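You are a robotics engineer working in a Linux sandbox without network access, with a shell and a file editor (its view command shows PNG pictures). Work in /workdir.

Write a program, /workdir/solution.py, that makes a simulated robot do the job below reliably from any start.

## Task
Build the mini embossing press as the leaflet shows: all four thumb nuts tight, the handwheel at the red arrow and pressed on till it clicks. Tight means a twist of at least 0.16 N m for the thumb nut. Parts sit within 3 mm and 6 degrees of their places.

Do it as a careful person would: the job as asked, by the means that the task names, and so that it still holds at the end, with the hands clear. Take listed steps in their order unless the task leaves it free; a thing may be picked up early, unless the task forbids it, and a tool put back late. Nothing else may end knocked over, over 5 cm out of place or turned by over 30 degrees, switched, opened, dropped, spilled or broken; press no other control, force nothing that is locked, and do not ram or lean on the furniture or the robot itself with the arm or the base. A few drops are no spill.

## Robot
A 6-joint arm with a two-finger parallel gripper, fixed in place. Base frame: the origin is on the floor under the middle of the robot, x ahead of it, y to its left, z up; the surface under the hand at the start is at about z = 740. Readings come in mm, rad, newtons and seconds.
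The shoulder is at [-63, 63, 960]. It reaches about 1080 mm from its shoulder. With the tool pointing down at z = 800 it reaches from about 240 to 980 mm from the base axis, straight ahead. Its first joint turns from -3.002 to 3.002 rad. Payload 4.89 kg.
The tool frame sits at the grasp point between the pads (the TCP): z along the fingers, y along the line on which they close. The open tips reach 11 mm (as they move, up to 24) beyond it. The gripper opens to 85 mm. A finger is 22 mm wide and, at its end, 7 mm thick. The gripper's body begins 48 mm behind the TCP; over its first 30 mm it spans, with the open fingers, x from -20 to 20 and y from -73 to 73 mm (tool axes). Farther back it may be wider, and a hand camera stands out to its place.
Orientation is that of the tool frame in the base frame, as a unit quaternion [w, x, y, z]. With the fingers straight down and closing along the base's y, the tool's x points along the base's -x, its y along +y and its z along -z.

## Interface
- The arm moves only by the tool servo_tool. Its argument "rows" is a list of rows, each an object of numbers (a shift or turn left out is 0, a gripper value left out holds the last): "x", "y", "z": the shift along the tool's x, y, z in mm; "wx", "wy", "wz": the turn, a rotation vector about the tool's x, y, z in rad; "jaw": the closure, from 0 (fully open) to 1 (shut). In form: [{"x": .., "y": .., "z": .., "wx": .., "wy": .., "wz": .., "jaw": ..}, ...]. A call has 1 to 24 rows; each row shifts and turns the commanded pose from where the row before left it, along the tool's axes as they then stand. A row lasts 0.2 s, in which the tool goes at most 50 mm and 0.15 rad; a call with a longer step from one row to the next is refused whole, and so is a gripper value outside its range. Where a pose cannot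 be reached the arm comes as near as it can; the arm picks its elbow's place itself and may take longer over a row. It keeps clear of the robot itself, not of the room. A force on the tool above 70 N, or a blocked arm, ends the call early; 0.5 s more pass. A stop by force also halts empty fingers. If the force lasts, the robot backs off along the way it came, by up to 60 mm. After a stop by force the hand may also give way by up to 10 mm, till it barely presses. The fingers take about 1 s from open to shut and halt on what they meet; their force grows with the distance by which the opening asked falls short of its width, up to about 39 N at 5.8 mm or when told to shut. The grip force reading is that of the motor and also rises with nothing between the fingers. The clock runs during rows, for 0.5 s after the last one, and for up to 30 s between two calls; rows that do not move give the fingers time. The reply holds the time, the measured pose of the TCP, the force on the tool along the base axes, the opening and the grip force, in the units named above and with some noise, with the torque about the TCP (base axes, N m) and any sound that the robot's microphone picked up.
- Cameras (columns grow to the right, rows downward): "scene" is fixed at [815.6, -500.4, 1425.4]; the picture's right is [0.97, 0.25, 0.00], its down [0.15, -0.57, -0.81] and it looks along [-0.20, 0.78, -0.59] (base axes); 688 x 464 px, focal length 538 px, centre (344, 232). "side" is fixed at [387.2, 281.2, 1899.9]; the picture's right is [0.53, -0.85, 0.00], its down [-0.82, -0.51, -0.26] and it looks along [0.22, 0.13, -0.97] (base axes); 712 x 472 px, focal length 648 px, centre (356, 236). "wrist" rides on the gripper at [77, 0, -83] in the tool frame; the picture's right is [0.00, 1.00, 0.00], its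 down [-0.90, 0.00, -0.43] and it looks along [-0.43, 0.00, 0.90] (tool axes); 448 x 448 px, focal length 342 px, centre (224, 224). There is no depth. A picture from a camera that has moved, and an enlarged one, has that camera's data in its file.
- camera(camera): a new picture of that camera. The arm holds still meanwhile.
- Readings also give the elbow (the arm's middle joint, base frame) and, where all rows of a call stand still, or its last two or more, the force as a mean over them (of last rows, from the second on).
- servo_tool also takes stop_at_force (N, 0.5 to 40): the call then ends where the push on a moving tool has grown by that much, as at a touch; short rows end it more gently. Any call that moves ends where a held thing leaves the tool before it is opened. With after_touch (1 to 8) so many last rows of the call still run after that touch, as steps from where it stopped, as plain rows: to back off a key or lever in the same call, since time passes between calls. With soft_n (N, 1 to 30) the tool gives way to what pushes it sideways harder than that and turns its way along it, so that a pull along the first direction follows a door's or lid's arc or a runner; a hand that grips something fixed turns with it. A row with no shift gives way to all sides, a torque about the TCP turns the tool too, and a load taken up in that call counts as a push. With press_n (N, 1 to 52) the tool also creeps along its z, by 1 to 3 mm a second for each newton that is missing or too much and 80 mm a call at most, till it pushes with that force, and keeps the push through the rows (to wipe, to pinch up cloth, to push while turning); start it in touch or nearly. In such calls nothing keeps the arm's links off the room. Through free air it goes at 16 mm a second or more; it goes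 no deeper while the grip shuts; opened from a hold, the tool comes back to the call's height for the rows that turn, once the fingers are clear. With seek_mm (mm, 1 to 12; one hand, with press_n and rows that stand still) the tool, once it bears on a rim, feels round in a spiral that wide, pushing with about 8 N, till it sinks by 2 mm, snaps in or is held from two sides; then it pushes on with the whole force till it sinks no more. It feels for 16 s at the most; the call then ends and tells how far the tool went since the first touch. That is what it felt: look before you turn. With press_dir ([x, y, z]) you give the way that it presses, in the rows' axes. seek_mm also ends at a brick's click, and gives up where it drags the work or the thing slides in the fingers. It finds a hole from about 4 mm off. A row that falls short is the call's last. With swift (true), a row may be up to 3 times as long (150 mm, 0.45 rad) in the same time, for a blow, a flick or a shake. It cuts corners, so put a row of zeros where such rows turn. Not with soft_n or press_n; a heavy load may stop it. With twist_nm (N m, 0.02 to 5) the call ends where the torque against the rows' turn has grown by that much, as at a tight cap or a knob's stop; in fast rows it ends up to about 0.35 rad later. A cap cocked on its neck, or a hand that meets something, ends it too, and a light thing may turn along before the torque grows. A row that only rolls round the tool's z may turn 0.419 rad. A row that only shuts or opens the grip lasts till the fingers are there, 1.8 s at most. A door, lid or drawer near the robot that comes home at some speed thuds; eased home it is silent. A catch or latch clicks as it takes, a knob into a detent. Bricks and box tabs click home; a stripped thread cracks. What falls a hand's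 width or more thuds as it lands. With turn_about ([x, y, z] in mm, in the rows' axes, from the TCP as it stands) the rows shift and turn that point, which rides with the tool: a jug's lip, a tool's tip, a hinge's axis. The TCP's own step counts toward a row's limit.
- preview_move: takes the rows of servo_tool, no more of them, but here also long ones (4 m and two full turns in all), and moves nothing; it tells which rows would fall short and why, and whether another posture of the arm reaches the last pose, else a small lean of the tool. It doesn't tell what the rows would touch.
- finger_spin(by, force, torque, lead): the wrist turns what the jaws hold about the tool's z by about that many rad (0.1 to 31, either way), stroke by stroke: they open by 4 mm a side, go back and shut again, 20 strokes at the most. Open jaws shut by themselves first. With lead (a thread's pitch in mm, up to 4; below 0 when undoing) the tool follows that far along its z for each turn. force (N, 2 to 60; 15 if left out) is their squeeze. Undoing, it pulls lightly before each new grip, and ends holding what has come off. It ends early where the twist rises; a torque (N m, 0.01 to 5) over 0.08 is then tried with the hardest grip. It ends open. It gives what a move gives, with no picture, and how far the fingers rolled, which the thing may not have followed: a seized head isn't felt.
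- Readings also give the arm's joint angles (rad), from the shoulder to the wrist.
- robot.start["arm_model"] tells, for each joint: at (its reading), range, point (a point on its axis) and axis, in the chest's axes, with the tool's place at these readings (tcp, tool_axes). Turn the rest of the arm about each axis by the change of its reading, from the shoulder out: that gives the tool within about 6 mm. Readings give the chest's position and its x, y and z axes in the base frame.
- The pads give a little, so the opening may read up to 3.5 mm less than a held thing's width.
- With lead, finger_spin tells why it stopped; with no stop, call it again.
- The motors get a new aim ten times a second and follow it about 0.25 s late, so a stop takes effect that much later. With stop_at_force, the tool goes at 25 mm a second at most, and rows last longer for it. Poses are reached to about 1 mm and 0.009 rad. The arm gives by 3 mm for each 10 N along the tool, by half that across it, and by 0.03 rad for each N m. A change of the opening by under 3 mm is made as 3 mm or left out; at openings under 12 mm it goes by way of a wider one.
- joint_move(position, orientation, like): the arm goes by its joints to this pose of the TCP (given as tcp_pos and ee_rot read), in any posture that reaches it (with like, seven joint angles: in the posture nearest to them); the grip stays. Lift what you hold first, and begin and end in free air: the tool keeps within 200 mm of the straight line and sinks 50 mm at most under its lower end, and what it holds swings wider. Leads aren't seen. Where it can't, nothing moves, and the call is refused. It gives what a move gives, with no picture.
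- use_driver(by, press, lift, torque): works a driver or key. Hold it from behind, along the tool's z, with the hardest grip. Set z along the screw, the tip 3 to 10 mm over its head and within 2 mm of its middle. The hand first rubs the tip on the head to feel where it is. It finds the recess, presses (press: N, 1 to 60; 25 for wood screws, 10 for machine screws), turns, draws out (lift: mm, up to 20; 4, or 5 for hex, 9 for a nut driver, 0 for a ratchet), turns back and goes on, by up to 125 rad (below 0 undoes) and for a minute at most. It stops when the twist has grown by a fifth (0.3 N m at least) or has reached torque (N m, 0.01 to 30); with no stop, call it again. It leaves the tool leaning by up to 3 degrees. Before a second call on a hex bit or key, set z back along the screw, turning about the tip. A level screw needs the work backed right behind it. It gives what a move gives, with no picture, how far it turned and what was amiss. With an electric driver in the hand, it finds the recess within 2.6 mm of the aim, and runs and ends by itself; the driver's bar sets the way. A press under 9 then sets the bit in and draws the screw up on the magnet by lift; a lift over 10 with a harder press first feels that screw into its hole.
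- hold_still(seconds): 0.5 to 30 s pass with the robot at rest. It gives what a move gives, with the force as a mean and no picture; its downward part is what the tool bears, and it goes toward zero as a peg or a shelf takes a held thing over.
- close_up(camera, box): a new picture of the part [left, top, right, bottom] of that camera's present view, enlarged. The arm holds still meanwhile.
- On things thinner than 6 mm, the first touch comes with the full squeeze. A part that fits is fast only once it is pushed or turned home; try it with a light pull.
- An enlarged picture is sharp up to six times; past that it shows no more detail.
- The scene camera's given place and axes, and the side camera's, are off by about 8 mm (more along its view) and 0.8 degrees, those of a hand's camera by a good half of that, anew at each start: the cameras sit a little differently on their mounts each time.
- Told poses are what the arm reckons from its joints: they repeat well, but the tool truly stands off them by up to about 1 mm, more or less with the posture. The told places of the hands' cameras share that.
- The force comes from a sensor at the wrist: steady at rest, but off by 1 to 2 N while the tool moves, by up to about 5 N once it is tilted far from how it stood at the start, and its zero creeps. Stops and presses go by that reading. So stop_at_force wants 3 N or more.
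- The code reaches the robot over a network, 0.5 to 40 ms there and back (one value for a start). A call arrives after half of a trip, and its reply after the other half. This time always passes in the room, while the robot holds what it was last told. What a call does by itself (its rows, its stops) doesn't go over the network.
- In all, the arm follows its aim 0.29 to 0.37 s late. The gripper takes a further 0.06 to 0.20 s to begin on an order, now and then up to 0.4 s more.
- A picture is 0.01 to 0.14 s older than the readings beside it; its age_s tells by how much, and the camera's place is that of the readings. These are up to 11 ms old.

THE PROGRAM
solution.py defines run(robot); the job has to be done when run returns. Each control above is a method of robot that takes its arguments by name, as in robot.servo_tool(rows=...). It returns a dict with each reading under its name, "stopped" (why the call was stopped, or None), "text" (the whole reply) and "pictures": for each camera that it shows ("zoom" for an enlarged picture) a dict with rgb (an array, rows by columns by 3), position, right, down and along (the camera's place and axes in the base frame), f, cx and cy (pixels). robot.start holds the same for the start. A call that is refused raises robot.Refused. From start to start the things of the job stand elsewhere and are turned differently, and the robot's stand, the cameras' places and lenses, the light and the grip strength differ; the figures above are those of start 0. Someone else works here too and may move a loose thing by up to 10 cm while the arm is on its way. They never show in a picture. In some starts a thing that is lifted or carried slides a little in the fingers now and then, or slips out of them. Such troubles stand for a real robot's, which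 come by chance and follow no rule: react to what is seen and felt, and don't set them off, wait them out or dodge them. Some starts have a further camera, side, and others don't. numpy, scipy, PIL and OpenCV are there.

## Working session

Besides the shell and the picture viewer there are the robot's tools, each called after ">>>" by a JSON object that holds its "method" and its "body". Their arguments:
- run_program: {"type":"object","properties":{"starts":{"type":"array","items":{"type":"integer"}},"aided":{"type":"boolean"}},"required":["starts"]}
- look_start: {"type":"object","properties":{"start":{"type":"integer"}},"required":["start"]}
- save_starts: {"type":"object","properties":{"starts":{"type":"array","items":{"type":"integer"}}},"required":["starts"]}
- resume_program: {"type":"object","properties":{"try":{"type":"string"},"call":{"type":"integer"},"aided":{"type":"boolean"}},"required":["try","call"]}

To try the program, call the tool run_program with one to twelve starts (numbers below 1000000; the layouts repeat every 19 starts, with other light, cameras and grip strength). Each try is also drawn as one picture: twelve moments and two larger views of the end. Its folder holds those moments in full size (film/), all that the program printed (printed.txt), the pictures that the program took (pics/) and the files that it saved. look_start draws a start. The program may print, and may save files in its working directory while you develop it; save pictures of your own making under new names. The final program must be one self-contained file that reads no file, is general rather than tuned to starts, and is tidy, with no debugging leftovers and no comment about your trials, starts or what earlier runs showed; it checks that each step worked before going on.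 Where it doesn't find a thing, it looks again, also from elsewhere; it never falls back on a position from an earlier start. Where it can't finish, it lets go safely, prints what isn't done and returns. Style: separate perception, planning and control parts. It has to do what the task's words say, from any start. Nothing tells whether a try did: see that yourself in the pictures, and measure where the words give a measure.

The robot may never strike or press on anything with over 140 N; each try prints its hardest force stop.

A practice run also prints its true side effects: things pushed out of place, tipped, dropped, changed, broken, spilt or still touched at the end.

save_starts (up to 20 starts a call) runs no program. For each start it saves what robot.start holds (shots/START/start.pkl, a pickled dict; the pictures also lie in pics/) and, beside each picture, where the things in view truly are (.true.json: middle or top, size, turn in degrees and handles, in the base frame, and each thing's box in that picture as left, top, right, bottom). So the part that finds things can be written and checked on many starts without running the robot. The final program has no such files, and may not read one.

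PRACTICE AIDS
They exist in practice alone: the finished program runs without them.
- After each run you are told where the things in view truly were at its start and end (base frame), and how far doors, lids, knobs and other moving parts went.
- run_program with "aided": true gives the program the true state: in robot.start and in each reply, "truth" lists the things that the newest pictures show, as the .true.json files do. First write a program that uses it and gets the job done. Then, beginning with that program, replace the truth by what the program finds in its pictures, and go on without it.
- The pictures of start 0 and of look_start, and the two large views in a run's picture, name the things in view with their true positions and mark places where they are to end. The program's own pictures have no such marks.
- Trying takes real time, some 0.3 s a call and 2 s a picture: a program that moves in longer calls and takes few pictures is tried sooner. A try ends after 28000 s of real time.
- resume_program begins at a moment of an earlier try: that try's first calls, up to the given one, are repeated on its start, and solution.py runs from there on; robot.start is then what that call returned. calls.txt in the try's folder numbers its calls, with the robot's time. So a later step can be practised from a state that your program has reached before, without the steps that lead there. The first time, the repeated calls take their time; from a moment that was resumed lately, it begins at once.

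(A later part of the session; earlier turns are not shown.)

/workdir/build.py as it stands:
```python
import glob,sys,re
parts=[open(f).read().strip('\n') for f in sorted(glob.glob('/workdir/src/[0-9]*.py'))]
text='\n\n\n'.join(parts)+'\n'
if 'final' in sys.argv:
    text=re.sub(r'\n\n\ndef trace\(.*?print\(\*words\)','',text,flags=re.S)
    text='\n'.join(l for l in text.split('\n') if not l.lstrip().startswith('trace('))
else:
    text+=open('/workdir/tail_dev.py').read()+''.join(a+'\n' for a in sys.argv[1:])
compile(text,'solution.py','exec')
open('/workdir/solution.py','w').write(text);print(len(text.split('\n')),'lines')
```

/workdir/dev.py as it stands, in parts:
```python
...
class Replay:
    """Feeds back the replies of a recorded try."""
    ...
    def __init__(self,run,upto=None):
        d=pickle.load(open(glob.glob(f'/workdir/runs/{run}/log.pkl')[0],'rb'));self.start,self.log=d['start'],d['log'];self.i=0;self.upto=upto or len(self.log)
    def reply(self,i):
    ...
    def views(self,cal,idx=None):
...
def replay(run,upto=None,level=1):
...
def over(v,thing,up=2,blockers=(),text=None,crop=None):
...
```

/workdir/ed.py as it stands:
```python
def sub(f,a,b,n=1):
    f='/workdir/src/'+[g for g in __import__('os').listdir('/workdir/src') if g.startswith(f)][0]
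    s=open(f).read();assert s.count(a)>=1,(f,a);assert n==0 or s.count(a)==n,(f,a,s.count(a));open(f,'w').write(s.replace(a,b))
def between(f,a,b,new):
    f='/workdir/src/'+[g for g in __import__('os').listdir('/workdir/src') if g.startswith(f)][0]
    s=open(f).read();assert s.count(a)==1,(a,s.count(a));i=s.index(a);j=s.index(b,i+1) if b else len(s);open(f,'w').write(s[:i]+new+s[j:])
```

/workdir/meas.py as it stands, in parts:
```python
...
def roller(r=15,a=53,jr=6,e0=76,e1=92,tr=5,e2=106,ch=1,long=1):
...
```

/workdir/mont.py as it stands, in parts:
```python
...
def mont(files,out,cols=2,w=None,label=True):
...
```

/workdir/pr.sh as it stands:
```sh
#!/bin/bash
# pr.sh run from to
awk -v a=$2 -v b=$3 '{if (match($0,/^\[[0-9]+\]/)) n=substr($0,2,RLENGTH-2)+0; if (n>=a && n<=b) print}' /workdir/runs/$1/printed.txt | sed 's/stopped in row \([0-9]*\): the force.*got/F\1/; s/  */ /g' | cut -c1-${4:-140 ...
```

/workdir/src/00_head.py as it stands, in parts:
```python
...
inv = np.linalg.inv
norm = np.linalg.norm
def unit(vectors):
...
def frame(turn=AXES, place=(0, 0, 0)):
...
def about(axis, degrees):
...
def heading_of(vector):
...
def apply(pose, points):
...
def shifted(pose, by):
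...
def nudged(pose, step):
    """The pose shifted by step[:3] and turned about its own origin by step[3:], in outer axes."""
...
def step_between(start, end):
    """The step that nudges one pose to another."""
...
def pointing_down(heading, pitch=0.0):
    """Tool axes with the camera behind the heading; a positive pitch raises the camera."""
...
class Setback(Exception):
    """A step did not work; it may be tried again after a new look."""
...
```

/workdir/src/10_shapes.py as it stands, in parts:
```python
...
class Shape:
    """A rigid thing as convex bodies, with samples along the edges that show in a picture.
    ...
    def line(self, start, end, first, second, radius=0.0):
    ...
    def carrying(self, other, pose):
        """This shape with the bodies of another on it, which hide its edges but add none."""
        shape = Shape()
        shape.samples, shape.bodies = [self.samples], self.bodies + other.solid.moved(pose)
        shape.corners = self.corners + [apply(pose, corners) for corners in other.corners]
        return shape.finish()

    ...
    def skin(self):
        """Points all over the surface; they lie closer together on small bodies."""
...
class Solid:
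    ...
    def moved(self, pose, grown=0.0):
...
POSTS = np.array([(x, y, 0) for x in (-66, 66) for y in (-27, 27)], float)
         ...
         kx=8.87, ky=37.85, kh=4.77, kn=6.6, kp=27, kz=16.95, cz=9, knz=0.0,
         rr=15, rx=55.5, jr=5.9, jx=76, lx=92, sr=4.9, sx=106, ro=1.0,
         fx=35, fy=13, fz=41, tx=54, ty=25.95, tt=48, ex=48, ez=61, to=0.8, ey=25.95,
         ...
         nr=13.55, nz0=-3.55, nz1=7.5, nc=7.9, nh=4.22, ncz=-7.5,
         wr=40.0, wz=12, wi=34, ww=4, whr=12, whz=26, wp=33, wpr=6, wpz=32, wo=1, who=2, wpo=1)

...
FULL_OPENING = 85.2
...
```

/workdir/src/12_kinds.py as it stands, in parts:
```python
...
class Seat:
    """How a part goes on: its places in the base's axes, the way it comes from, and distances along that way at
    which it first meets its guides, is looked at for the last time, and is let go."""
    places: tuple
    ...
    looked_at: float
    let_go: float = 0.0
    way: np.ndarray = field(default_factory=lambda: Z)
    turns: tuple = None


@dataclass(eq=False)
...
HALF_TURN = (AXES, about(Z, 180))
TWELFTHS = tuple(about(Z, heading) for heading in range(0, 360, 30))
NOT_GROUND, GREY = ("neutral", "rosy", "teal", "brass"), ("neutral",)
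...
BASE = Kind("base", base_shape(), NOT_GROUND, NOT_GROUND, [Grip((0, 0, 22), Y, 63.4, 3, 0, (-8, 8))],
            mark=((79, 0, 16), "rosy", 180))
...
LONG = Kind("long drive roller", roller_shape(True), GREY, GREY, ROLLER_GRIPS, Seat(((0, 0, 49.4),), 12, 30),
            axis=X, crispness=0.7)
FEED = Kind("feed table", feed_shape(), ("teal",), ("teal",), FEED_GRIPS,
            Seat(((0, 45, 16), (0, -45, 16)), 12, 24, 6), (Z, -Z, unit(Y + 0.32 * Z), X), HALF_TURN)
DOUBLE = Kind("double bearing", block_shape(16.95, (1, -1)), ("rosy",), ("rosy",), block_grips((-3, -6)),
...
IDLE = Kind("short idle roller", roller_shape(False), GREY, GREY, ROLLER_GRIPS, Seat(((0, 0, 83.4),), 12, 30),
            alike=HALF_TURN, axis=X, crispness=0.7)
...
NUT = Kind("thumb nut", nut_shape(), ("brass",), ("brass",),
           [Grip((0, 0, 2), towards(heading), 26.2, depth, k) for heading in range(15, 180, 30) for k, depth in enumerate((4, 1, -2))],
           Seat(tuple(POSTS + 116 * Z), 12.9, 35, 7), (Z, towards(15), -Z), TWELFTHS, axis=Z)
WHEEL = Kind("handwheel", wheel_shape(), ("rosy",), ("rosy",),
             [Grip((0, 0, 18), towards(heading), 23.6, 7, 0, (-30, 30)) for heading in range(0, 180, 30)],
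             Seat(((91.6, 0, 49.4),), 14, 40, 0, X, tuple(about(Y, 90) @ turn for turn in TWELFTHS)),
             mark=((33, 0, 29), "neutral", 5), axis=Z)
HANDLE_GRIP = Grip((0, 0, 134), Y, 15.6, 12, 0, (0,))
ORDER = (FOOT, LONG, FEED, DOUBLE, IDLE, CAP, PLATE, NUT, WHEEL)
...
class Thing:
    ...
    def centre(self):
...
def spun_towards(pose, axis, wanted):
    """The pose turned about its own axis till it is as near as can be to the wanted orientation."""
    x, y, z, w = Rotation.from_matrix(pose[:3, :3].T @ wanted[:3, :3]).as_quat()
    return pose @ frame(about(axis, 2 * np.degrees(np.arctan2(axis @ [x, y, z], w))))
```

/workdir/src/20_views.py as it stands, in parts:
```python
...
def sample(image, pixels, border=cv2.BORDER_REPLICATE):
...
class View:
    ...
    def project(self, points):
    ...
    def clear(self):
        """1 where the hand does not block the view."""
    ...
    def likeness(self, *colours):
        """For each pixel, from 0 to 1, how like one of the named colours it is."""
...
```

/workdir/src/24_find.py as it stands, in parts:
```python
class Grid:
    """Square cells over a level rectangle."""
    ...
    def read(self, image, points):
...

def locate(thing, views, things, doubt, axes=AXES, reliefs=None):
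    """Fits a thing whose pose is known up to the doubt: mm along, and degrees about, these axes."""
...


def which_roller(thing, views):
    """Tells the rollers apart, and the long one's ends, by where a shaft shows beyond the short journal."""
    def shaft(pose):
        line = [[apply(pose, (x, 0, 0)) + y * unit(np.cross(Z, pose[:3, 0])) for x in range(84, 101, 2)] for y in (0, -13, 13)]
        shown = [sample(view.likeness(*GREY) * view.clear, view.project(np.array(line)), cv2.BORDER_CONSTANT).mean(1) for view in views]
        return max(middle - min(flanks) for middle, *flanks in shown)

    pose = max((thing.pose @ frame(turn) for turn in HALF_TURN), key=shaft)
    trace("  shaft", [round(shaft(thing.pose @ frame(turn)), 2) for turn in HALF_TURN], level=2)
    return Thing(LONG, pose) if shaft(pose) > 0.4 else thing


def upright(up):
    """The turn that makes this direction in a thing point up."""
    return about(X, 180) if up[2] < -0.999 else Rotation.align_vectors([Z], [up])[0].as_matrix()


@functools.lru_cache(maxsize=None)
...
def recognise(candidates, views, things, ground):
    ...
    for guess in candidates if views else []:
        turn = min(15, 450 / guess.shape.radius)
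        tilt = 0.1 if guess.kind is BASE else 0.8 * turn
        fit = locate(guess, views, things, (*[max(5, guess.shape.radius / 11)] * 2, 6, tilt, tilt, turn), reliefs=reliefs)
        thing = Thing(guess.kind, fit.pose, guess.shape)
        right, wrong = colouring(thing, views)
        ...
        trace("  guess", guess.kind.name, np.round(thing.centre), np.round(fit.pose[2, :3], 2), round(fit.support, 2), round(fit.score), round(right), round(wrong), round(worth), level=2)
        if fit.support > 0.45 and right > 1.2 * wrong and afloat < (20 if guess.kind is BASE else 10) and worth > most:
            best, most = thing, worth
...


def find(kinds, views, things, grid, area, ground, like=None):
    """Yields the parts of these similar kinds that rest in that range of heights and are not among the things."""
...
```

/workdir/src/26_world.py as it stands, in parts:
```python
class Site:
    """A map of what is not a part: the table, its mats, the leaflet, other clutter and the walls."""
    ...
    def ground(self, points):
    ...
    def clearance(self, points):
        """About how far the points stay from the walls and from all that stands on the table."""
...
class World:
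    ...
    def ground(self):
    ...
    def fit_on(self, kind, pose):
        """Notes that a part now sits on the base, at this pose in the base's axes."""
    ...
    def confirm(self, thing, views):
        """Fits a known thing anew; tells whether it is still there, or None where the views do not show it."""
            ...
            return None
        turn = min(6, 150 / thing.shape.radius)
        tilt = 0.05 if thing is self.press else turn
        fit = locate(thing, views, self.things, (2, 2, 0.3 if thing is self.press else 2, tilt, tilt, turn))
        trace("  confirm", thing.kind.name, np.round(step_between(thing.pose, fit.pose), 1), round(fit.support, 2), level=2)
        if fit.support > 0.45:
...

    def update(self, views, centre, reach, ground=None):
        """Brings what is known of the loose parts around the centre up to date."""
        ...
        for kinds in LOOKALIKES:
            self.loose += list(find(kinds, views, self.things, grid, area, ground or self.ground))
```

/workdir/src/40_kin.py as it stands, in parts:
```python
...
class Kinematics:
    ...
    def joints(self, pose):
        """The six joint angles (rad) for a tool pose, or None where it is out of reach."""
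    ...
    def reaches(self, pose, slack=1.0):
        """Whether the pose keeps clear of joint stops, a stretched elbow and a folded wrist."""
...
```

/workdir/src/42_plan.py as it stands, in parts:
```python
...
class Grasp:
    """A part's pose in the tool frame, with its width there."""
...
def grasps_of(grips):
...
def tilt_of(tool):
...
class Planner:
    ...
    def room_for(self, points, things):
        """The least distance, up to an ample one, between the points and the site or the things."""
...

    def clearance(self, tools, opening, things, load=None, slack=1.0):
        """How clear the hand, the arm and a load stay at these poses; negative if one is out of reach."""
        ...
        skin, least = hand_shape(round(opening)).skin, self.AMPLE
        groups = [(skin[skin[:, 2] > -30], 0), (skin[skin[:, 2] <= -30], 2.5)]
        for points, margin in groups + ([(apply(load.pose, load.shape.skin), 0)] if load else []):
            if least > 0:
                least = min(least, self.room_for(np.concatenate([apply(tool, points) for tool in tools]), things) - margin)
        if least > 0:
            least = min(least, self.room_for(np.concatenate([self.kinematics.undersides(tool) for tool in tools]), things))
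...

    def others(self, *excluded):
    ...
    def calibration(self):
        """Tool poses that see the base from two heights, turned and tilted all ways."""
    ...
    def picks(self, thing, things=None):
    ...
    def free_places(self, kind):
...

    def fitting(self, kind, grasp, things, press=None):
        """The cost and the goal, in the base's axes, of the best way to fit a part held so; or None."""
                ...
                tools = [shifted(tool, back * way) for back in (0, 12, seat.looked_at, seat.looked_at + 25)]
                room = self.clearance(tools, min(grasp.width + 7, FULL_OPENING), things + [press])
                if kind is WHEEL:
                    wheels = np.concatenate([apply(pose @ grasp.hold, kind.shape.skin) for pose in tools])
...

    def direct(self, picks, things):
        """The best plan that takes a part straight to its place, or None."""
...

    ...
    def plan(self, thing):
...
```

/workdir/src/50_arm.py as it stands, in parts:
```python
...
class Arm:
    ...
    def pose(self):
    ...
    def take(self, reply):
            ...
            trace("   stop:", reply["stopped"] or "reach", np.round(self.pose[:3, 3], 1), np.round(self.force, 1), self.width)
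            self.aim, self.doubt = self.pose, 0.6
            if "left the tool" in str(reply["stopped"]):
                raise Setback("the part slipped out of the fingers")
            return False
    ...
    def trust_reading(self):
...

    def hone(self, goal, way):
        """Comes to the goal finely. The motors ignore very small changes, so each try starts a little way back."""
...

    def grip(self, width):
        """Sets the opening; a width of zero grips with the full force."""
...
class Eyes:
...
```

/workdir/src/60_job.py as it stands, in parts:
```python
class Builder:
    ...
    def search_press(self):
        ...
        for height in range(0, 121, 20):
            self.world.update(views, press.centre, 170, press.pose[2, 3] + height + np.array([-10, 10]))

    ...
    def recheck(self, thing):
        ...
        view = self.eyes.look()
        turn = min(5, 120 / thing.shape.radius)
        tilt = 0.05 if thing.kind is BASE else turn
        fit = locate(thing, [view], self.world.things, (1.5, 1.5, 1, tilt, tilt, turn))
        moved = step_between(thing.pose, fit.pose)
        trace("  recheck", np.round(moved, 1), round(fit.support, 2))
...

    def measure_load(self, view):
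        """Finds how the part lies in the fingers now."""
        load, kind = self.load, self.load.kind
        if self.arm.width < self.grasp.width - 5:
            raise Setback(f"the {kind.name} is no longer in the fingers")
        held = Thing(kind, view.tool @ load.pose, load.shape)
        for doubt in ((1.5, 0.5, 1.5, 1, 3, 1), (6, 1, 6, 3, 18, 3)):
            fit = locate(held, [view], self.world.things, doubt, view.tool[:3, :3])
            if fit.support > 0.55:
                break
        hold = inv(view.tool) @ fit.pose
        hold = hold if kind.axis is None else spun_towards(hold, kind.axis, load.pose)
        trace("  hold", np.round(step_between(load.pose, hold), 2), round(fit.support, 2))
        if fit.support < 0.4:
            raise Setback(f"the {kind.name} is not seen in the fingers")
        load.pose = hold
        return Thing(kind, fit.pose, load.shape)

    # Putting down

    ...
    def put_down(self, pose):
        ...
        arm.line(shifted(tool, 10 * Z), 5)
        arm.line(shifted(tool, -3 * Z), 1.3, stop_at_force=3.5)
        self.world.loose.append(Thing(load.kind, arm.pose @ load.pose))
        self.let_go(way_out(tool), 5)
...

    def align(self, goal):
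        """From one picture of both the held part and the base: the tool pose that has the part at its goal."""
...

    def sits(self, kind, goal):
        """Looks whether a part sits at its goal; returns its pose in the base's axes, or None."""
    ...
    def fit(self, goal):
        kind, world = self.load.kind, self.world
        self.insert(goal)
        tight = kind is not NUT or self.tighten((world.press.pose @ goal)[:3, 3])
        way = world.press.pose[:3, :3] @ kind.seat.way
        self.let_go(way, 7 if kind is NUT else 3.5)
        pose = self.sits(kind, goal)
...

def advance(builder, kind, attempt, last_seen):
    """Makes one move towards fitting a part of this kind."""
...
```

View /workdir/v/a.png

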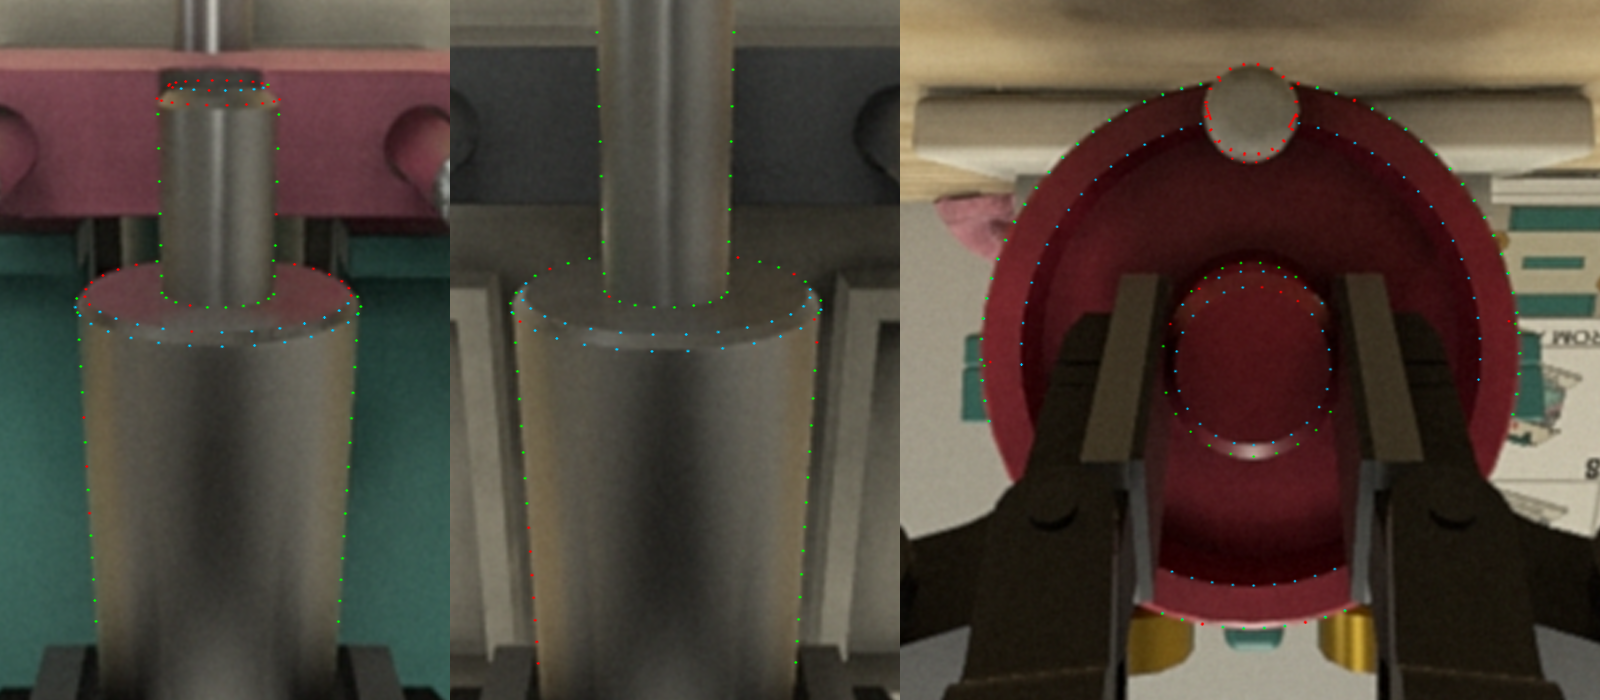

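```bash
cd /workdir && python - <<'E'
from ed import *
sub('10','rx=55.5, jr=5.9','rx=55.8, jr=5.95')
sub('10','wz=12, wi=34, ww=4, whr=12, whz=26, wp=33, wpr=6, wpz=32, wo=1, who=2, wpo=1','wz=10, wi=34, ww=3.5, whr=12, whz=26, wp=33.1, wpr=5.95, wpz=30, wo=0, who=1.9, wpo=0')
sub('10','''        """This shape with the bodies of another on it, which hide its edges but add none."""
        shape = Shape()
        shape.samples, shape.bodies = [self.samples], self.bodies + other.solid.moved(pose)
''','''        """This shape with another on it, whose edges count for less as it has some play."""
        shape, added = Shape(), other.samples[::2].copy()
        added[:, :12] = (added[:, :12].reshape(-1, 3) @ pose[:3, :3].T).reshape(-1, 12) + np.r_[pose[:3, 3], np.zeros(9)]
        added[:, 13] *= 0.8
        shape.samples, shape.bodies = [self.samples, added], self.bodies + other.solid.moved(pose)
''')
sub('12','mark=((33, 0, 29), "neutral", 5)','mark=((33, 0, 28), "neutral", 5)')
sub('12','Seat(((91.6, 0, 49.4),), 14, 40','Seat(((91.5, 0, 49.4),), 15, 40')
sub('24','''def locate(thing''','''def doubt_of(thing, shift, turn):
    """The doubt about a thing at rest. The base stands level at a known height, and so does a roller."""
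    turn = min(turn, 25 * turn / thing.shape.radius)
    if thing.kind is BASE or thing.kind.axis is X and abs(thing.pose[2, 0]) < 0.02:
        return shift, shift, 0.3, 0.05, 0.05, turn
    return shift, shift, shift, turn, turn, turn


def locate(thing''')
sub('26','''        turn = min(6, 150 / thing.shape.radius)
        tilt = 0.05 if thing is self.press else turn
        fit = locate(thing, views, self.things, (2, 2, 0.3 if thing is self.press else 2, tilt, tilt, turn))
''','''        fit = locate(thing, views, self.things, doubt_of(thing, 2, 6))
''')
sub('26','''            self.loose += list(find(kinds, views, self.things, grid, area, ground or self.ground))
''','''            for thing in find(kinds, views, self.things, grid, area, ground or self.ground):
                self.loose.append(thing)
                if thing.kind.axis is X:
                    self.lay_level(thing, views)

    def lay_level(self, roller, views):
        """A roller mirrors its surroundings, which blurs its height; the ground beneath it tells more."""
        height = self.site.ground(roller.centre) + roller.shape.hull[:, 2].max()
        if abs(roller.pose[2, 0]) < 0.12 and abs(roller.centre[2] - height) < 9:
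            roller.pose = frame(about(Z, heading_of(roller.pose[:, 0])), np.r_[roller.pose[:2, 3], height])
            self.confirm(roller, views)
''')
# planner: no margin towards the press when fitting
sub('42','def clearance(self, tools, opening, things, load=None, slack=1.0):','def clearance(self, tools, opening, things, load=None, slack=1.0, margin=2.5):')
sub('42','''        groups = [(skin[skin[:, 2] > -30], 0), (skin[skin[:, 2] <= -30], 2.5)]
        for points, margin in groups + ([(apply(load.pose, load.shape.skin), 0)] if load else []):
            if least > 0:
                least = min(least, self.room_for(np.concatenate([apply(tool, points) for tool in tools]), things) - margin)
''','''        groups = [(skin[skin[:, 2] > -30], 0), (skin[skin[:, 2] <= -30], margin)]
        for points, spare in groups + ([(apply(load.pose, load.shape.skin), 0)] if load else []):
            if least > 0:
                least = min(least, self.room_for(np.concatenate([apply(tool, points) for tool in tools]), things) - spare)
''')
sub('42','''                room = self.clearance(tools, min(grasp.width + 7, FULL_OPENING), things + [press])
''','''                room = self.clearance(tools, min(grasp.width + 7, FULL_OPENING), things + [press], margin=0)
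''')
between('50','    def hone(','    def grip(','''    def press(self, way, force, seek=None):
        """Pushes along the way with that force; with a seek width it also feels round for the hole."""
        options = {"seek_mm": seek} if seek else {}
        self.take(self.robot.servo_tool(rows=[{}] * (2 if seek else 10), press_n=float(force),
                                        press_dir=(way @ self.aim[:3, :3]).tolist(), **options))
        self.aim, self.doubt = self.pose, 0.6

''')
between('60','        turn = min(5, 120 / thing.shape.radius)','        moved = step','''        fit = locate(thing, [view], self.world.things, doubt_of(thing, 1.5, 5))
''')
between('60','    def measure_load(','    # Putting down','''    def measure_load(self, view):
        """Finds how the part lies in the fingers now; tells whether the picture showed that."""
        load, kind = self.load, self.load.kind
        if self.arm.width < self.grasp.width - 5:
            raise Setback(f"the {kind.name} is no longer in the fingers")
        held = Thing(kind, view.tool @ load.pose, load.shape)
        for doubt in ((1.5, 0.5, 1.5, 1, 3, 1), (5, 1, 5, 2, 10, 2), (8, 2, 8, 6, 25, 6)):
            fit = locate(held, [view], self.world.things, doubt, view.tool[:3, :3])
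            hold = inv(view.tool) @ fit.pose
            hold = hold if kind.axis is None else spun_towards(hold, kind.axis, load.pose)
            trace("  hold", np.round(step_between(load.pose, hold), 2), round(fit.support, 2))
            if fit.support > 0.62:
                load.pose = hold
                return True
        return False

''')
sub('60','''        arm.line(shifted(tool, -3 * Z), 1.3, stop_at_force=3.5)
''','''        arm.line(shifted(tool, -10 * Z), 1.3, stop_at_force=3.5)
''')
between('60','    def align(','    def sits(','''    def align(self, goal, doubts):
        """From one picture of both the held part and the press: the tool pose that has the part at its goal."""
        view, press, load = self.eyes.look(), self.world.press, self.load
        self.measure_load(view)
        for shift in doubts:
            things = self.world.loose + [Thing(load.kind, view.tool @ load.pose)]
            fit = locate(press, [view], things, doubt_of(press, shift, 2 * shift))
            trace("  base", np.round(step_between(press.pose, fit.pose), 2), round(fit.support, 2))
            if fit.support > 0.55:
                break
        if fit.support < 0.42:
            raise Setback("the press is not where it was")
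        press.pose = frame(about(Z, heading_of(fit.pose[:, 0])), fit.pose[:3, 3])
        if self.planner.room_to_fit(load.kind, Grasp(load.pose, self.grasp.width), goal, [], press, 0.3) <= 0:
            raise Setback(f"the {load.kind.name} has shifted too far in the fingers")
        return press.pose @ goal @ inv(load.pose)

    def slide(self, tool, way, seat):
        """Goes along the way, slowly where the part may catch, till a push or the seat stops it."""
        distances = [(self.arm.aim[:3, 3] - tool[:3, 3]) @ way]
        while distances[-1] > seat.let_go - seat.beyond + 0.6:
            distances.append(distances[-1] - (3.0 if seat.let_go + 7 < distances[-1] < seat.meets - 17 else 1.25))
        if distances[1:]:
            self.arm.follow([shifted(tool, distance * way) for distance in distances[1:]], stop_at_force=6)

    def insert(self, goal):
        """Brings the held part to its goal on the base, feeling for the way in wherever it catches."""
        arm, kind, seat = self.arm, self.load.kind, self.load.kind.seat
        way = self.world.press.pose[:3, :3] @ seat.way
        self.go(shifted(self.world.press.pose @ goal @ inv(self.load.pose), (seat.looked_at + 35) * way), 32)
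        tool = self.align(goal, (0.6, 3, 8))
        for _ in range(3):
            arm.line(shifted(tool, seat.looked_at * way), 7)
            arm.trust_reading()
            before, tool = tool, self.align(goal, (0.3, 3))
            if norm(step_between(before, tool)) < 1.5:
                break
        unloaded = arm.force @ way
        arm.sounds.clear()
        for seek in (2, 2, 3, 4, None):
            self.slide(tool, way, seat)
            distance = (arm.pose[:3, 3] - tool[:3, 3]) @ way
            trace("  slide short", round(distance - seat.let_go, 1), "force", np.round(arm.force, 1), "off", np.round(step_between(tool, arm.pose), 1), arm.sounds)
            if distance < seat.let_go + 2.5:
                return unloaded
            if seek:
                arm.press(-way, np.clip(unloaded + 6, 2, 12), seek)
                tool = shifted(arm.aim, (tool[:3, 3] - arm.aim[:3, 3]) @ way * way)
        arm.line(shifted(arm.aim, (seat.looked_at + 10 - distance) * way), 3)
        raise Setback(f"the {kind.name} does not go on")

    def click_home(self, way, unloaded):
        """Presses the wheel on till it clicks, with less force than would push the press away."""
        for force in (8, 12, 15):
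            if not any("snap" in sound or "click" in sound for sound in self.arm.sounds):
                self.arm.press(-way, unloaded + force)
                trace("  press", force, np.round(self.arm.pose[:3, 3], 1), np.round(self.arm.force, 1), self.arm.sounds)
        return any("snap" in sound or "click" in sound for sound in self.arm.sounds)

    def tighten(self, post):
        """Runs the nut on that post down till it is tight."""
        arm = self.arm
        arm.grip(self.grasp.width + 8)
        self.load = None
        arm.trust_reading()
        centred = frame(pointing_down(heading_of(-arm.aim[:, 0])), np.r_[post[:2], arm.pose[2, 3] + 0.3])
        arm.follow([nudged(centred, np.array([0, 0, 1.5, 0, 0, 1]))] * 2 + [centred])
        for _ in range(5):
            arm.spin(by=15, force=15, torque=0.25, lead=1.25)
            trace("  spin", arm.reading.get("fingers rolled"), round(arm.pose[2, 3], 1), arm.sounds)
            if "twist" in str(arm.reading["stopped"]):
                return True
        return False

''')
sub('60','''        self.insert(goal)
        tight = kind is not NUT or self.tighten((world.press.pose @ goal)[:3, 3])
        way = world.press.pose[:3, :3] @ kind.seat.way
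''','''        unloaded, way, tight = self.insert(goal), world.press.pose[:3, :3] @ kind.seat.way, True
        if kind is NUT:
            tight = self.tighten((world.press.pose @ goal)[:3, 3])
        elif kind is WHEEL:
            tight = self.click_home(way, unloaded)
''')
sub('60','''                return pose
            if more:''','''                return nudged(pose, -0.5 * miss)
            if more:''')
sub('60','press.pose[2, 3] + height + np.array([-10, 10]))','(press.pose[2, 3] + height - 10, press.pose[2, 3] + height + 10))')
sub('50','''        self.aim, self.doubt = self.pose, 0.6
        return self.reading["text"]
''','''        self.aim, self.doubt = self.pose, 0.6
''')
sub('12','''    which it first meets its guides, is looked at for the last time, and is let go."""''','''    which it first meets its guides, is looked at for the last time, and is let go; it is aimed somewhat beyond."""''')
sub('12','''    let_go: float = 0.0
''','''    let_go: float = 0.0
    beyond: float = 3.0
''')
sub('12','12, 24, 6), (Z, -Z','12, 24, 6, 0), (Z, -Z')
sub('12','15, 40, 0, X,','15, 40, 0, 3, X,')
between('42','    def fitting(','    def direct(','''    def room_to_fit(self, kind, grasp, goal, things, press, slack=2.0):
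        """How clear the hand stays while it fits a part held so; negative where it cannot."""
        seat, way = kind.seat, press.pose[:3, :3] @ kind.seat.way
        tool = shifted(press.pose @ goal @ inv(grasp.hold), seat.let_go * way)
        if tilt_of(tool) > seat.steepest + 5 * (2 - slack) or not self.kinematics.reaches(tool, slack):
            return -1.0
        tools = [shifted(tool, back * way) for back in (0, 12, seat.looked_at, seat.looked_at + 35)]
        room = self.clearance(tools, min(grasp.width + 7, FULL_OPENING), things + [press], slack=slack / 2, margin=0)
        if kind is WHEEL and room > 0:
            wheels = np.concatenate([apply(pose @ grasp.hold, kind.shape.skin) for pose in tools])
            room = min(room, self.room_for(wheels, things) - 1)
        return room

    def fitting(self, kind, grasp, things, press=None):
        """The cost and the goal, in the base's axes, of the best way to fit a part held so; or None."""
        options, press = [], press or self.world.press
        for place, turn in itertools.product(self.free_places(kind), kind.seat.turns or kind.alike):
            goal = frame(turn, place)
            room = self.room_to_fit(kind, grasp, goal, things, press)
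            if room > 0.8:
                tool = press.pose @ goal @ inv(grasp.hold)
                camera_low = tool[2, 0] < -0.5
                options.append(((tilt_of(tool) / 15) ** 2 + 3 / room + 0.1 * self.kinematics.joints(tool)[5] ** 2 + 2 * camera_low, goal))
        return min(options, key=lambda option: option[0], default=None)

''')
sub('12','''    turns: tuple = None
''','''    turns: tuple = None
    steepest: float = 32.0
''')
sub('12','Seat(tuple(POSTS + 116 * Z), 12.9, 35, 7)','Seat(tuple(POSTS + 116 * Z), 12.9, 35, 7, steepest=5)')
sub('12','for turn in TWELFTHS)),','for turn in TWELFTHS), 61),')
E
cat > tail_dev.py <<'E'


# ---- development only ----
TRACE = 1
RESUME = None
_run, _advance, _get_ready = run, advance, get_ready
_KINDS = {k.name: k for k in ORDER + (BASE,)}
_SNAPS = {}
class _Recorder:
    def __init__(self, robot):
        self.robot, self.start, self.log = robot, robot.start, []
        self.Refused = robot.Refused
    def __getattr__(self, name):
        def call(**kw):
            reply = getattr(self.robot, name)(**kw)
            keep = dict(reply)
            keep["pictures"] = {k: dict(p, rgb=cv2.imencode(".png", np.ascontiguousarray(p["rgb"]))[1]) for k, p in reply.get("pictures", {}).items()}
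            self.log.append((name, kw, keep))
            return reply
        return call
def trace(*words, level=1):
    if TRACE >= level:
        print(f"[{len(_REC.log)}]" if "_REC" in globals() else "", *words, flush=True)
def _snap(b):
    w = b.world
    site = {k: v for k, v in w.site.__dict__.items() if k != "grid"}
    return dict(site=site, press=w.press.pose, loose=[(t.kind.name, t.pose) for t in w.loose], fitted=[(t.kind.name, t.pose) for t in w.fitted],
                cal=(b.eyes.calibration.error, b.eyes.calibration.cast), aim=b.arm.aim, reading={k: v for k, v in b.arm.reading.items() if k != "pictures"})
def _restore(b, s):
    w = b.world
    w.site = Site.__new__(Site); w.site.__dict__.update(s["site"]); w.site.grid = Grid((-500, -900), (1500, 1300))
    w.press, w.loose, w.fitted = Thing(BASE, s["press"]), [Thing(_KINDS[n], p) for n, p in s["loose"]], []
    for n, p in s["fitted"]: w.fit_on(_KINDS[n], p)
    b.eyes.calibration.error, b.eyes.calibration.cast = s["cal"]
    b.arm.aim, b.arm.reading = s["aim"], s["reading"]
def advance(builder, *a):
    if "_REC" in globals():
        _SNAPS[len(_REC.log)] = _snap(builder)
        trace("SNAP")
    return _advance(builder, *a)
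def get_ready(builder):
    if RESUME:
        return _restore(builder, _OLD["snaps"][RESUME[1]])
    _get_ready(builder)
    if "_REC" in globals():
        _SNAPS[len(_REC.log)] = _snap(builder)
def run(robot):
    import pickle, time, traceback
    global _REC, _OLD
    np.set_printoptions(suppress=True, linewidth=170)
    _REC = _Recorder(robot); t0 = time.time(); c0 = time.process_time()
    if RESUME:
        _OLD = pickle.load(open(f"/workdir/runs/{RESUME[0]}/log.pkl", "rb"))
        _REC.start, _REC.log = _OLD["start"], _OLD["log"][:RESUME[1]]
    import io, contextlib
    with open("trace.txt", "w") as out, contextlib.redirect_stdout(out):
        try:
            _run(_REC)
        except Exception:
            print(traceback.format_exc()[-1200:])
        finally:
            pickle.dump(dict(start=dict(_REC.start), log=_REC.log, snaps=_SNAPS), open("log.pkl", "wb"))
    print("".join(l for l in open("trace.txt") if not l.startswith("["))[-900:], end="")
    print("real s", round(time.time() - t0), "cpu", round(time.process_time() - c0), "calls", len(_REC.log), "pictures", sum(n in ("camera", "close_up") for n, _, _ in _REC.log))
E
sed -i 's/printed.txt/trace.txt/' pr.sh
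cat >> dev.py <<'E'
_t=open('/workdir/tail_dev.py').read()
_KINDS={k.name:k for k in ORDER+(BASE,)}
exec(_t[_t.index('def _snap('):_t.index('def advance(')])
def at(run,call,level=1):
    """builder restored at the snapshot at or before that call, replaying from there"""
    global TRACE
    TRACE=level;r=Replay(run);S=pickle.load(open(f'/workdir/runs/{run}/log.pkl','rb'))['snaps'];k=max(k for k in S if k<=call)
    b=Builder(r);r.owner=b;_restore(b,S[k]);r.i=k;return b,r
E
python - <<'E'
from dev import *
d=None
b,r=replay('020_start4',147,1)
w=b.world;t=[t for t in w.loose if t.kind is LONG][0];p=b.planner
for o in w.things: print(o.kind.name,o.centre)
for g in grasps_of(LONG.grips):
    tool=t.pose@inv(g.hold);print(p.kinematics.joints(tool),[ (o.kind.name,round(p.clearance([tool],38,[o]),1)) for o in p.others(t) if p.clearance([tool],38,[o])<15],p.clearance([tool],38,[]),p.fitting(LONG,g,p.others(t,w.press)) is not None)
E
```

```text
calibrated 12 [ 3.49  3.91  3.43  0.23 -0.15 -0.18] [498.2 424.1 739.1] -44.3
found 16 missing []
moving the base by [-12.  12.   0.   0.   0.   0.]
  recheck [ 0.3  0.2  0.2  0.  -0.  -0. ] 0.74
  recheck [ 0.3 -0.3  0.1  0.  -0.  -0. ] 0.74
  width 63.3 of 63.4
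   stop: stopped in row 10: the force on the tool changed by as much as was asked; the commanded pose now lies on the row's line, as far along as the tool got [484.2 438.1 776.6] [-4.1 -2.1 -0.6] 63.3
foot bearing [414. 588. 764.] [0. 0. 1.] tilt 0 w 17.75 36 cost 1.7 fit [-66.   0.  33.]
  recheck [ 0.3  0.2  0.7  0.4 -0.6  0.2] 0.86
  recheck [-0.2  0.   0.4 -0.4  1.  -0.2] 0.77
  width 75.9 of 17.75
Setback: the foot bearing is not between the pads.
Setback: the foot bearing is not where it was.
Setback: the foot bearing is not where it was.
foot bearing [261. 436. 764.] [0. 0. 1.] tilt 0 w 17.75 36 cost 1.7 fit [-66.   0.  33.]
  recheck [ 0.4 -2.7 -0.9  1.8  0.7 -0.4] 0.39
Setback: the foot bearing is not where it was.
Setback: the foot bearing is not where it was.
replay over: end 147
handle plate [625.99 201.67 776.67]
handwheel [733.86  97.82 762.47]
feed table [965.3  314.7  767.75]
feed table [664.81 325.88 776.76]
long drive roller [571.03  70.23 762.12]
short idle roller [601.84 120.76 762.01]
double bearing [246.74 555.89 764.84]
double bearing [470.09 673.31 755.12]
bearing cap [302.51 646.41 755.74]
bearing cap [158.26 483.24 755.38]
thumb nut [299.96 724.14 755.22]
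thumb nut [235.48 659.22 755.39]
thumb nut [191.79 613.89 755.19]
thumb nut [127.5  528.15 755.66]
base [486.23 436.01 799.72]
[-0.11  0.42  2.14  2.56  1.57  0.7 ] [('short idle roller', np.float32(9.6))] 17.5 True
[-0.11  0.42  2.14  2.56  1.57 -2.44] [('short idle roller', np.float32(9.6))] 17.5 True
[-0.09  0.41  2.16  2.57  1.57  0.72] [('short idle roller', np.float32(9.6))] 17.5 True
[-0.09  0.41  2.16  2.57  1.57 -2.42] [('short idle roller', np.float32(9.6))] 17.5 True
[-0.13  0.43  2.11  2.55  1.57  0.68] [('short idle roller', np.float32(9.6))] 17.5 True
[-0.13  0.43  2.11  2.55  1.57 -2.46] [('short idle roller', np.float32(9.6))] 17.5 True
```

```bash
cd /workdir && cat > t17.py <<'E'
from dev import *
import dev
b,r=replay('020_start4',66,0)
w=b.world;p=b.planner;vs=r.views(b.eyes.calibration,range(143,150));print(vs.keys())
t=[t for t in w.loose if t.kind is LONG][0];w.loose.remove(t);dev.TRACE=2
w.update(list(vs.values())[:2],t.centre,130,w.ground)
for o in w.things[-5:]: print(o.kind.name,o.centre,o.pose[2,:3])
t=[t for t in w.loose if t.kind is LONG][0];print([(round(k.cost,1),k.opening) for k in p.picks(t)],p.plan(t) is None)
mont([over(v,t,2) for v in list(vs.values())[:2]],'v/a.png',2,800)
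E
python t17.py
```

```text
replay over: end 66
dict_keys([145, 147])
  confirm short idle roller [ 0.2 -0.3 -0.  -0.  -0.  -0.8] 0.9
  guess short idle roller [558.  79. 760.] [0.04 0.09 0.99] 0.42 -5 7056 1060 192
  guess bearing cap [543. 101. 755.] [ 0.98 -0.11  0.19] 0.44 78 3148 125 193
  guess bearing cap [542. 101. 752.] [ 0.97  0.11 -0.2 ] 0.47 109 3108 131 215
  guess foot bearing [537. 107. 755.] [-0.2   0.08  0.98] 0.36 46 3221 365 94
  guess foot bearing [542. 101. 753.] [-0.2  -0.07 -0.98] 0.43 87 3338 189 113
  guess bearing cap [535. 107. 747.] [-0.2  -0.09  0.98] 0.39 57 2964 229 101
  guess bearing cap [539. 106. 756.] [-0.19  0.13 -0.97] 0.34 25 2980 200 129
  guess foot bearing [532. 107. 777.] [-0.23  0.97 -0.09] 0.28 -11 1699 774 -5
  guess foot bearing [536. 112. 769.] [0.2  0.98 0.09] 0.36 28 2046 407 28
  guess foot bearing [541.  90. 750.] [0.96 0.06 0.27] 0.25 -29 4552 1291 37
  guess foot bearing [541.  90. 749.] [ 0.96 -0.06 -0.26] 0.35 30 4510 1303 74
  guess bearing cap [593.  44. 755.] [ 0.96 -0.11  0.26] 0.26 -22 2762 446 53
  guess bearing cap [594.  40. 756.] [ 0.99  0.04 -0.1 ] 0.24 -36 2370 923 -15
  guess foot bearing [595.  43. 760.] [-0.12 -0.16  0.98] 0.2 -69 2805 866 -23
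  guess foot bearing [598.  40. 765.] [-0.1   0.02 -1.  ] 0.19 -65 2744 1071 -41
  guess bearing cap [595.  43. 754.] [-0.13  0.02  0.99] 0.23 -42 2718 515 25
  guess bearing cap [593.  45. 755.] [-0.09  0.01 -1.  ] 0.25 -35 2796 498 37
  guess foot bearing [592.  58. 776.] [-0.23  0.97 -0.03] 0.46 87 1991 455 121
  guess foot bearing [590.  58. 779.] [ 0.17  0.98 -0.02] 0.32 8 2061 459 53
  guess foot bearing [587.  36. 754.] [ 1.   -0.08  0.04] 0.19 -70 3149 2762 -165
  guess foot bearing [587.  36. 754.] [ 1.    0.08 -0.03] 0.2 -65 3149 2715 -156
  guess foot bearing [609.  27. 786.] [-0.33  0.94 -0.04] 0.35 8 243 717 -39
  guess foot bearing [610.  27. 784.] [0.3  0.95 0.  ] 0.36 11 335 697 -32
  guess foot bearing [599.  26. 759.] [-0.25 -0.18  0.95] 0.29 -2 901 930 -29
  guess foot bearing [601.  25. 761.] [-0.25  0.09 -0.96] 0.33 8 903 963 -33
  guess bearing cap [602.  25. 754.] [-0.06 -0.18  0.98] 0.33 6 1160 673 -1
  guess bearing cap [602.  23. 750.] [-0.06  0.19 -0.98] 0.35 15 1153 675 5
  guess bearing cap [600.  24. 761.] [ 0.94 -0.08  0.32] 0.48 39 641 904 -8
  guess bearing cap [600.  24. 761.] [ 0.95  0.04 -0.32] 0.49 45 647 932 -4
thumb nut [191.79 613.89 755.19] [ 0.   -0.01  1.  ]
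thumb nut [127.5  528.15 755.66] [0.   0.03 1.  ]
bearing cap [542.17 101.38 752.18] [ 0.97  0.11 -0.2 ]
foot bearing [591.69  57.68 776.37] [-0.23  0.97 -0.03]
base [485.67 436.76 800.05] [-0. -0.  1.]Traceback (most recent call last):
  File "/workdir/t17.py", line 8, in <module>
    t=[t for t in w.loose if t.kind is LONG][0];print([(round(k.cost,1),k.opening) for k in p.picks(t)],p.plan(t) is None)
      ~~~~~~~~~~~~~~~~~~~~~~~~~~~~~~~~~~~~~~^^^
IndexError: list index out of range
```

```bash
cd /workdir && cat > t17.py <<'E'
from dev import *
import dev
b,r=replay('020_start4',66,0)
w=b.world;p=b.planner;vs=list(r.views(b.eyes.calibration,range(143,150)).values())
t=[t for t in w.loose if t.kind is LONG][0];dev.TRACE=2
print(t.pose[:3,3],w.confirm(t,vs))
ims=[over(v,t,2) for v in vs]+[cv2.cvtColor((v.likeness('neutral')*255).astype(np.uint8),cv2.COLOR_GRAY2BGR) for v in vs]
mont(ims,'v/a.png',4,500)
E
python t17.py
```

```text
replay over: end 66
  confirm long drive roller [ 0.8  0.1  0.1 -0.   0.  -0.2] 0.59
[559.84  81.19 762.09] True
```

View /workdir/v/a.png

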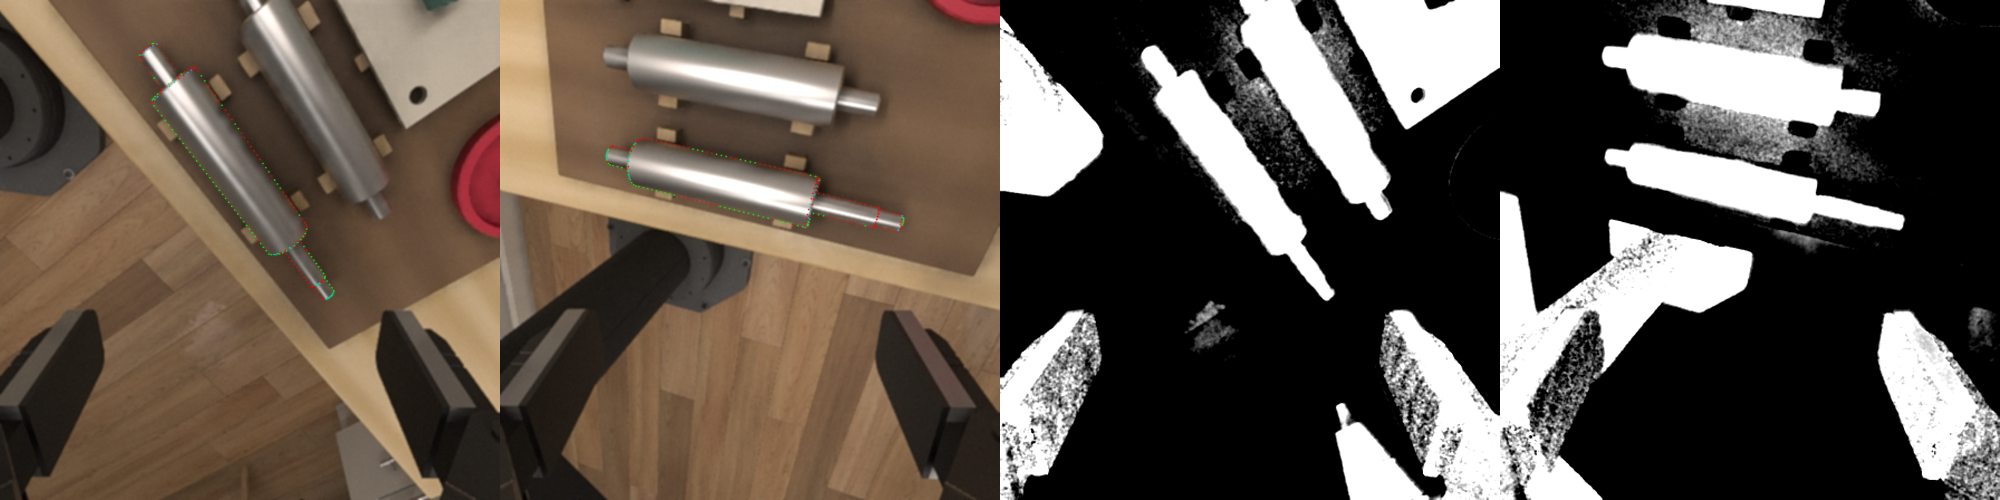

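```bash
cd /workdir && python - <<'E'
from ed import *
sub('12','crispness=0.7','crispness=0.6',2)
between('24','def which_roller','def upright','''def which_roller(thing, views):
    """The roller with these journals, told by where a shaft shows beyond them; None if there are no journals."""
    def shaft(pose, first, last):
        side = unit(np.cross(Z, pose[:3, 0]))
        lines = np.array([[apply(pose, x * X) + y * side for x in np.linspace(first, last, 9)] for y in (0, -12, 12)])
        shown = [sample(view.likeness(*GREY) * view.clear, view.project(lines), cv2.BORDER_CONSTANT).mean(1) for view in views]
        return max(middle - np.mean(flanks) for middle, *flanks in shown)

    ends = [thing.pose @ frame(turn) for turn in HALF_TURN]
    trace("  shaft", [round(float(shaft(pose, *span)), 2) for pose in ends for span in ((62, 72), (84, 100))], level=2)
    if min(shaft(pose, 62, 72) for pose in ends) < 0.25:
        return None
    pose = max(ends, key=lambda pose: shaft(pose, 84, 100))
    return Thing(LONG, pose) if shaft(pose, 84, 100) > 0.4 else thing


''')
sub('24','''        turn = min(15, 450 / guess.shape.radius)
        tilt = 0.1 if guess.kind is BASE else 0.8 * turn
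        fit = locate(guess, views, things, (*[max(5, guess.shape.radius / 11)] * 2, 6, tilt, tilt, turn), reliefs=reliefs)
''','''        turn = min(15, 450 / guess.shape.radius)
        tilt = 0.1 if guess.kind is BASE else 1.0 if guess.kind is IDLE else 0.8 * turn
        fit = locate(guess, views, things, (*[max(5, guess.shape.radius / 11)] * 2, 5, tilt, tilt, turn), reliefs=reliefs)
''')
sub('24','if fit.support > 0.45 and right','if fit.support > 0.52 and right')
E
python t17.py; python build.py 'STOP_AFTER="explore"'
```

```text
replay over: end 66
  confirm long drive roller [ 0.8  0.1  0.1  0.  -0.  -0.2] 0.68
[559.83  81.19 762.08] True
2131 lines
```

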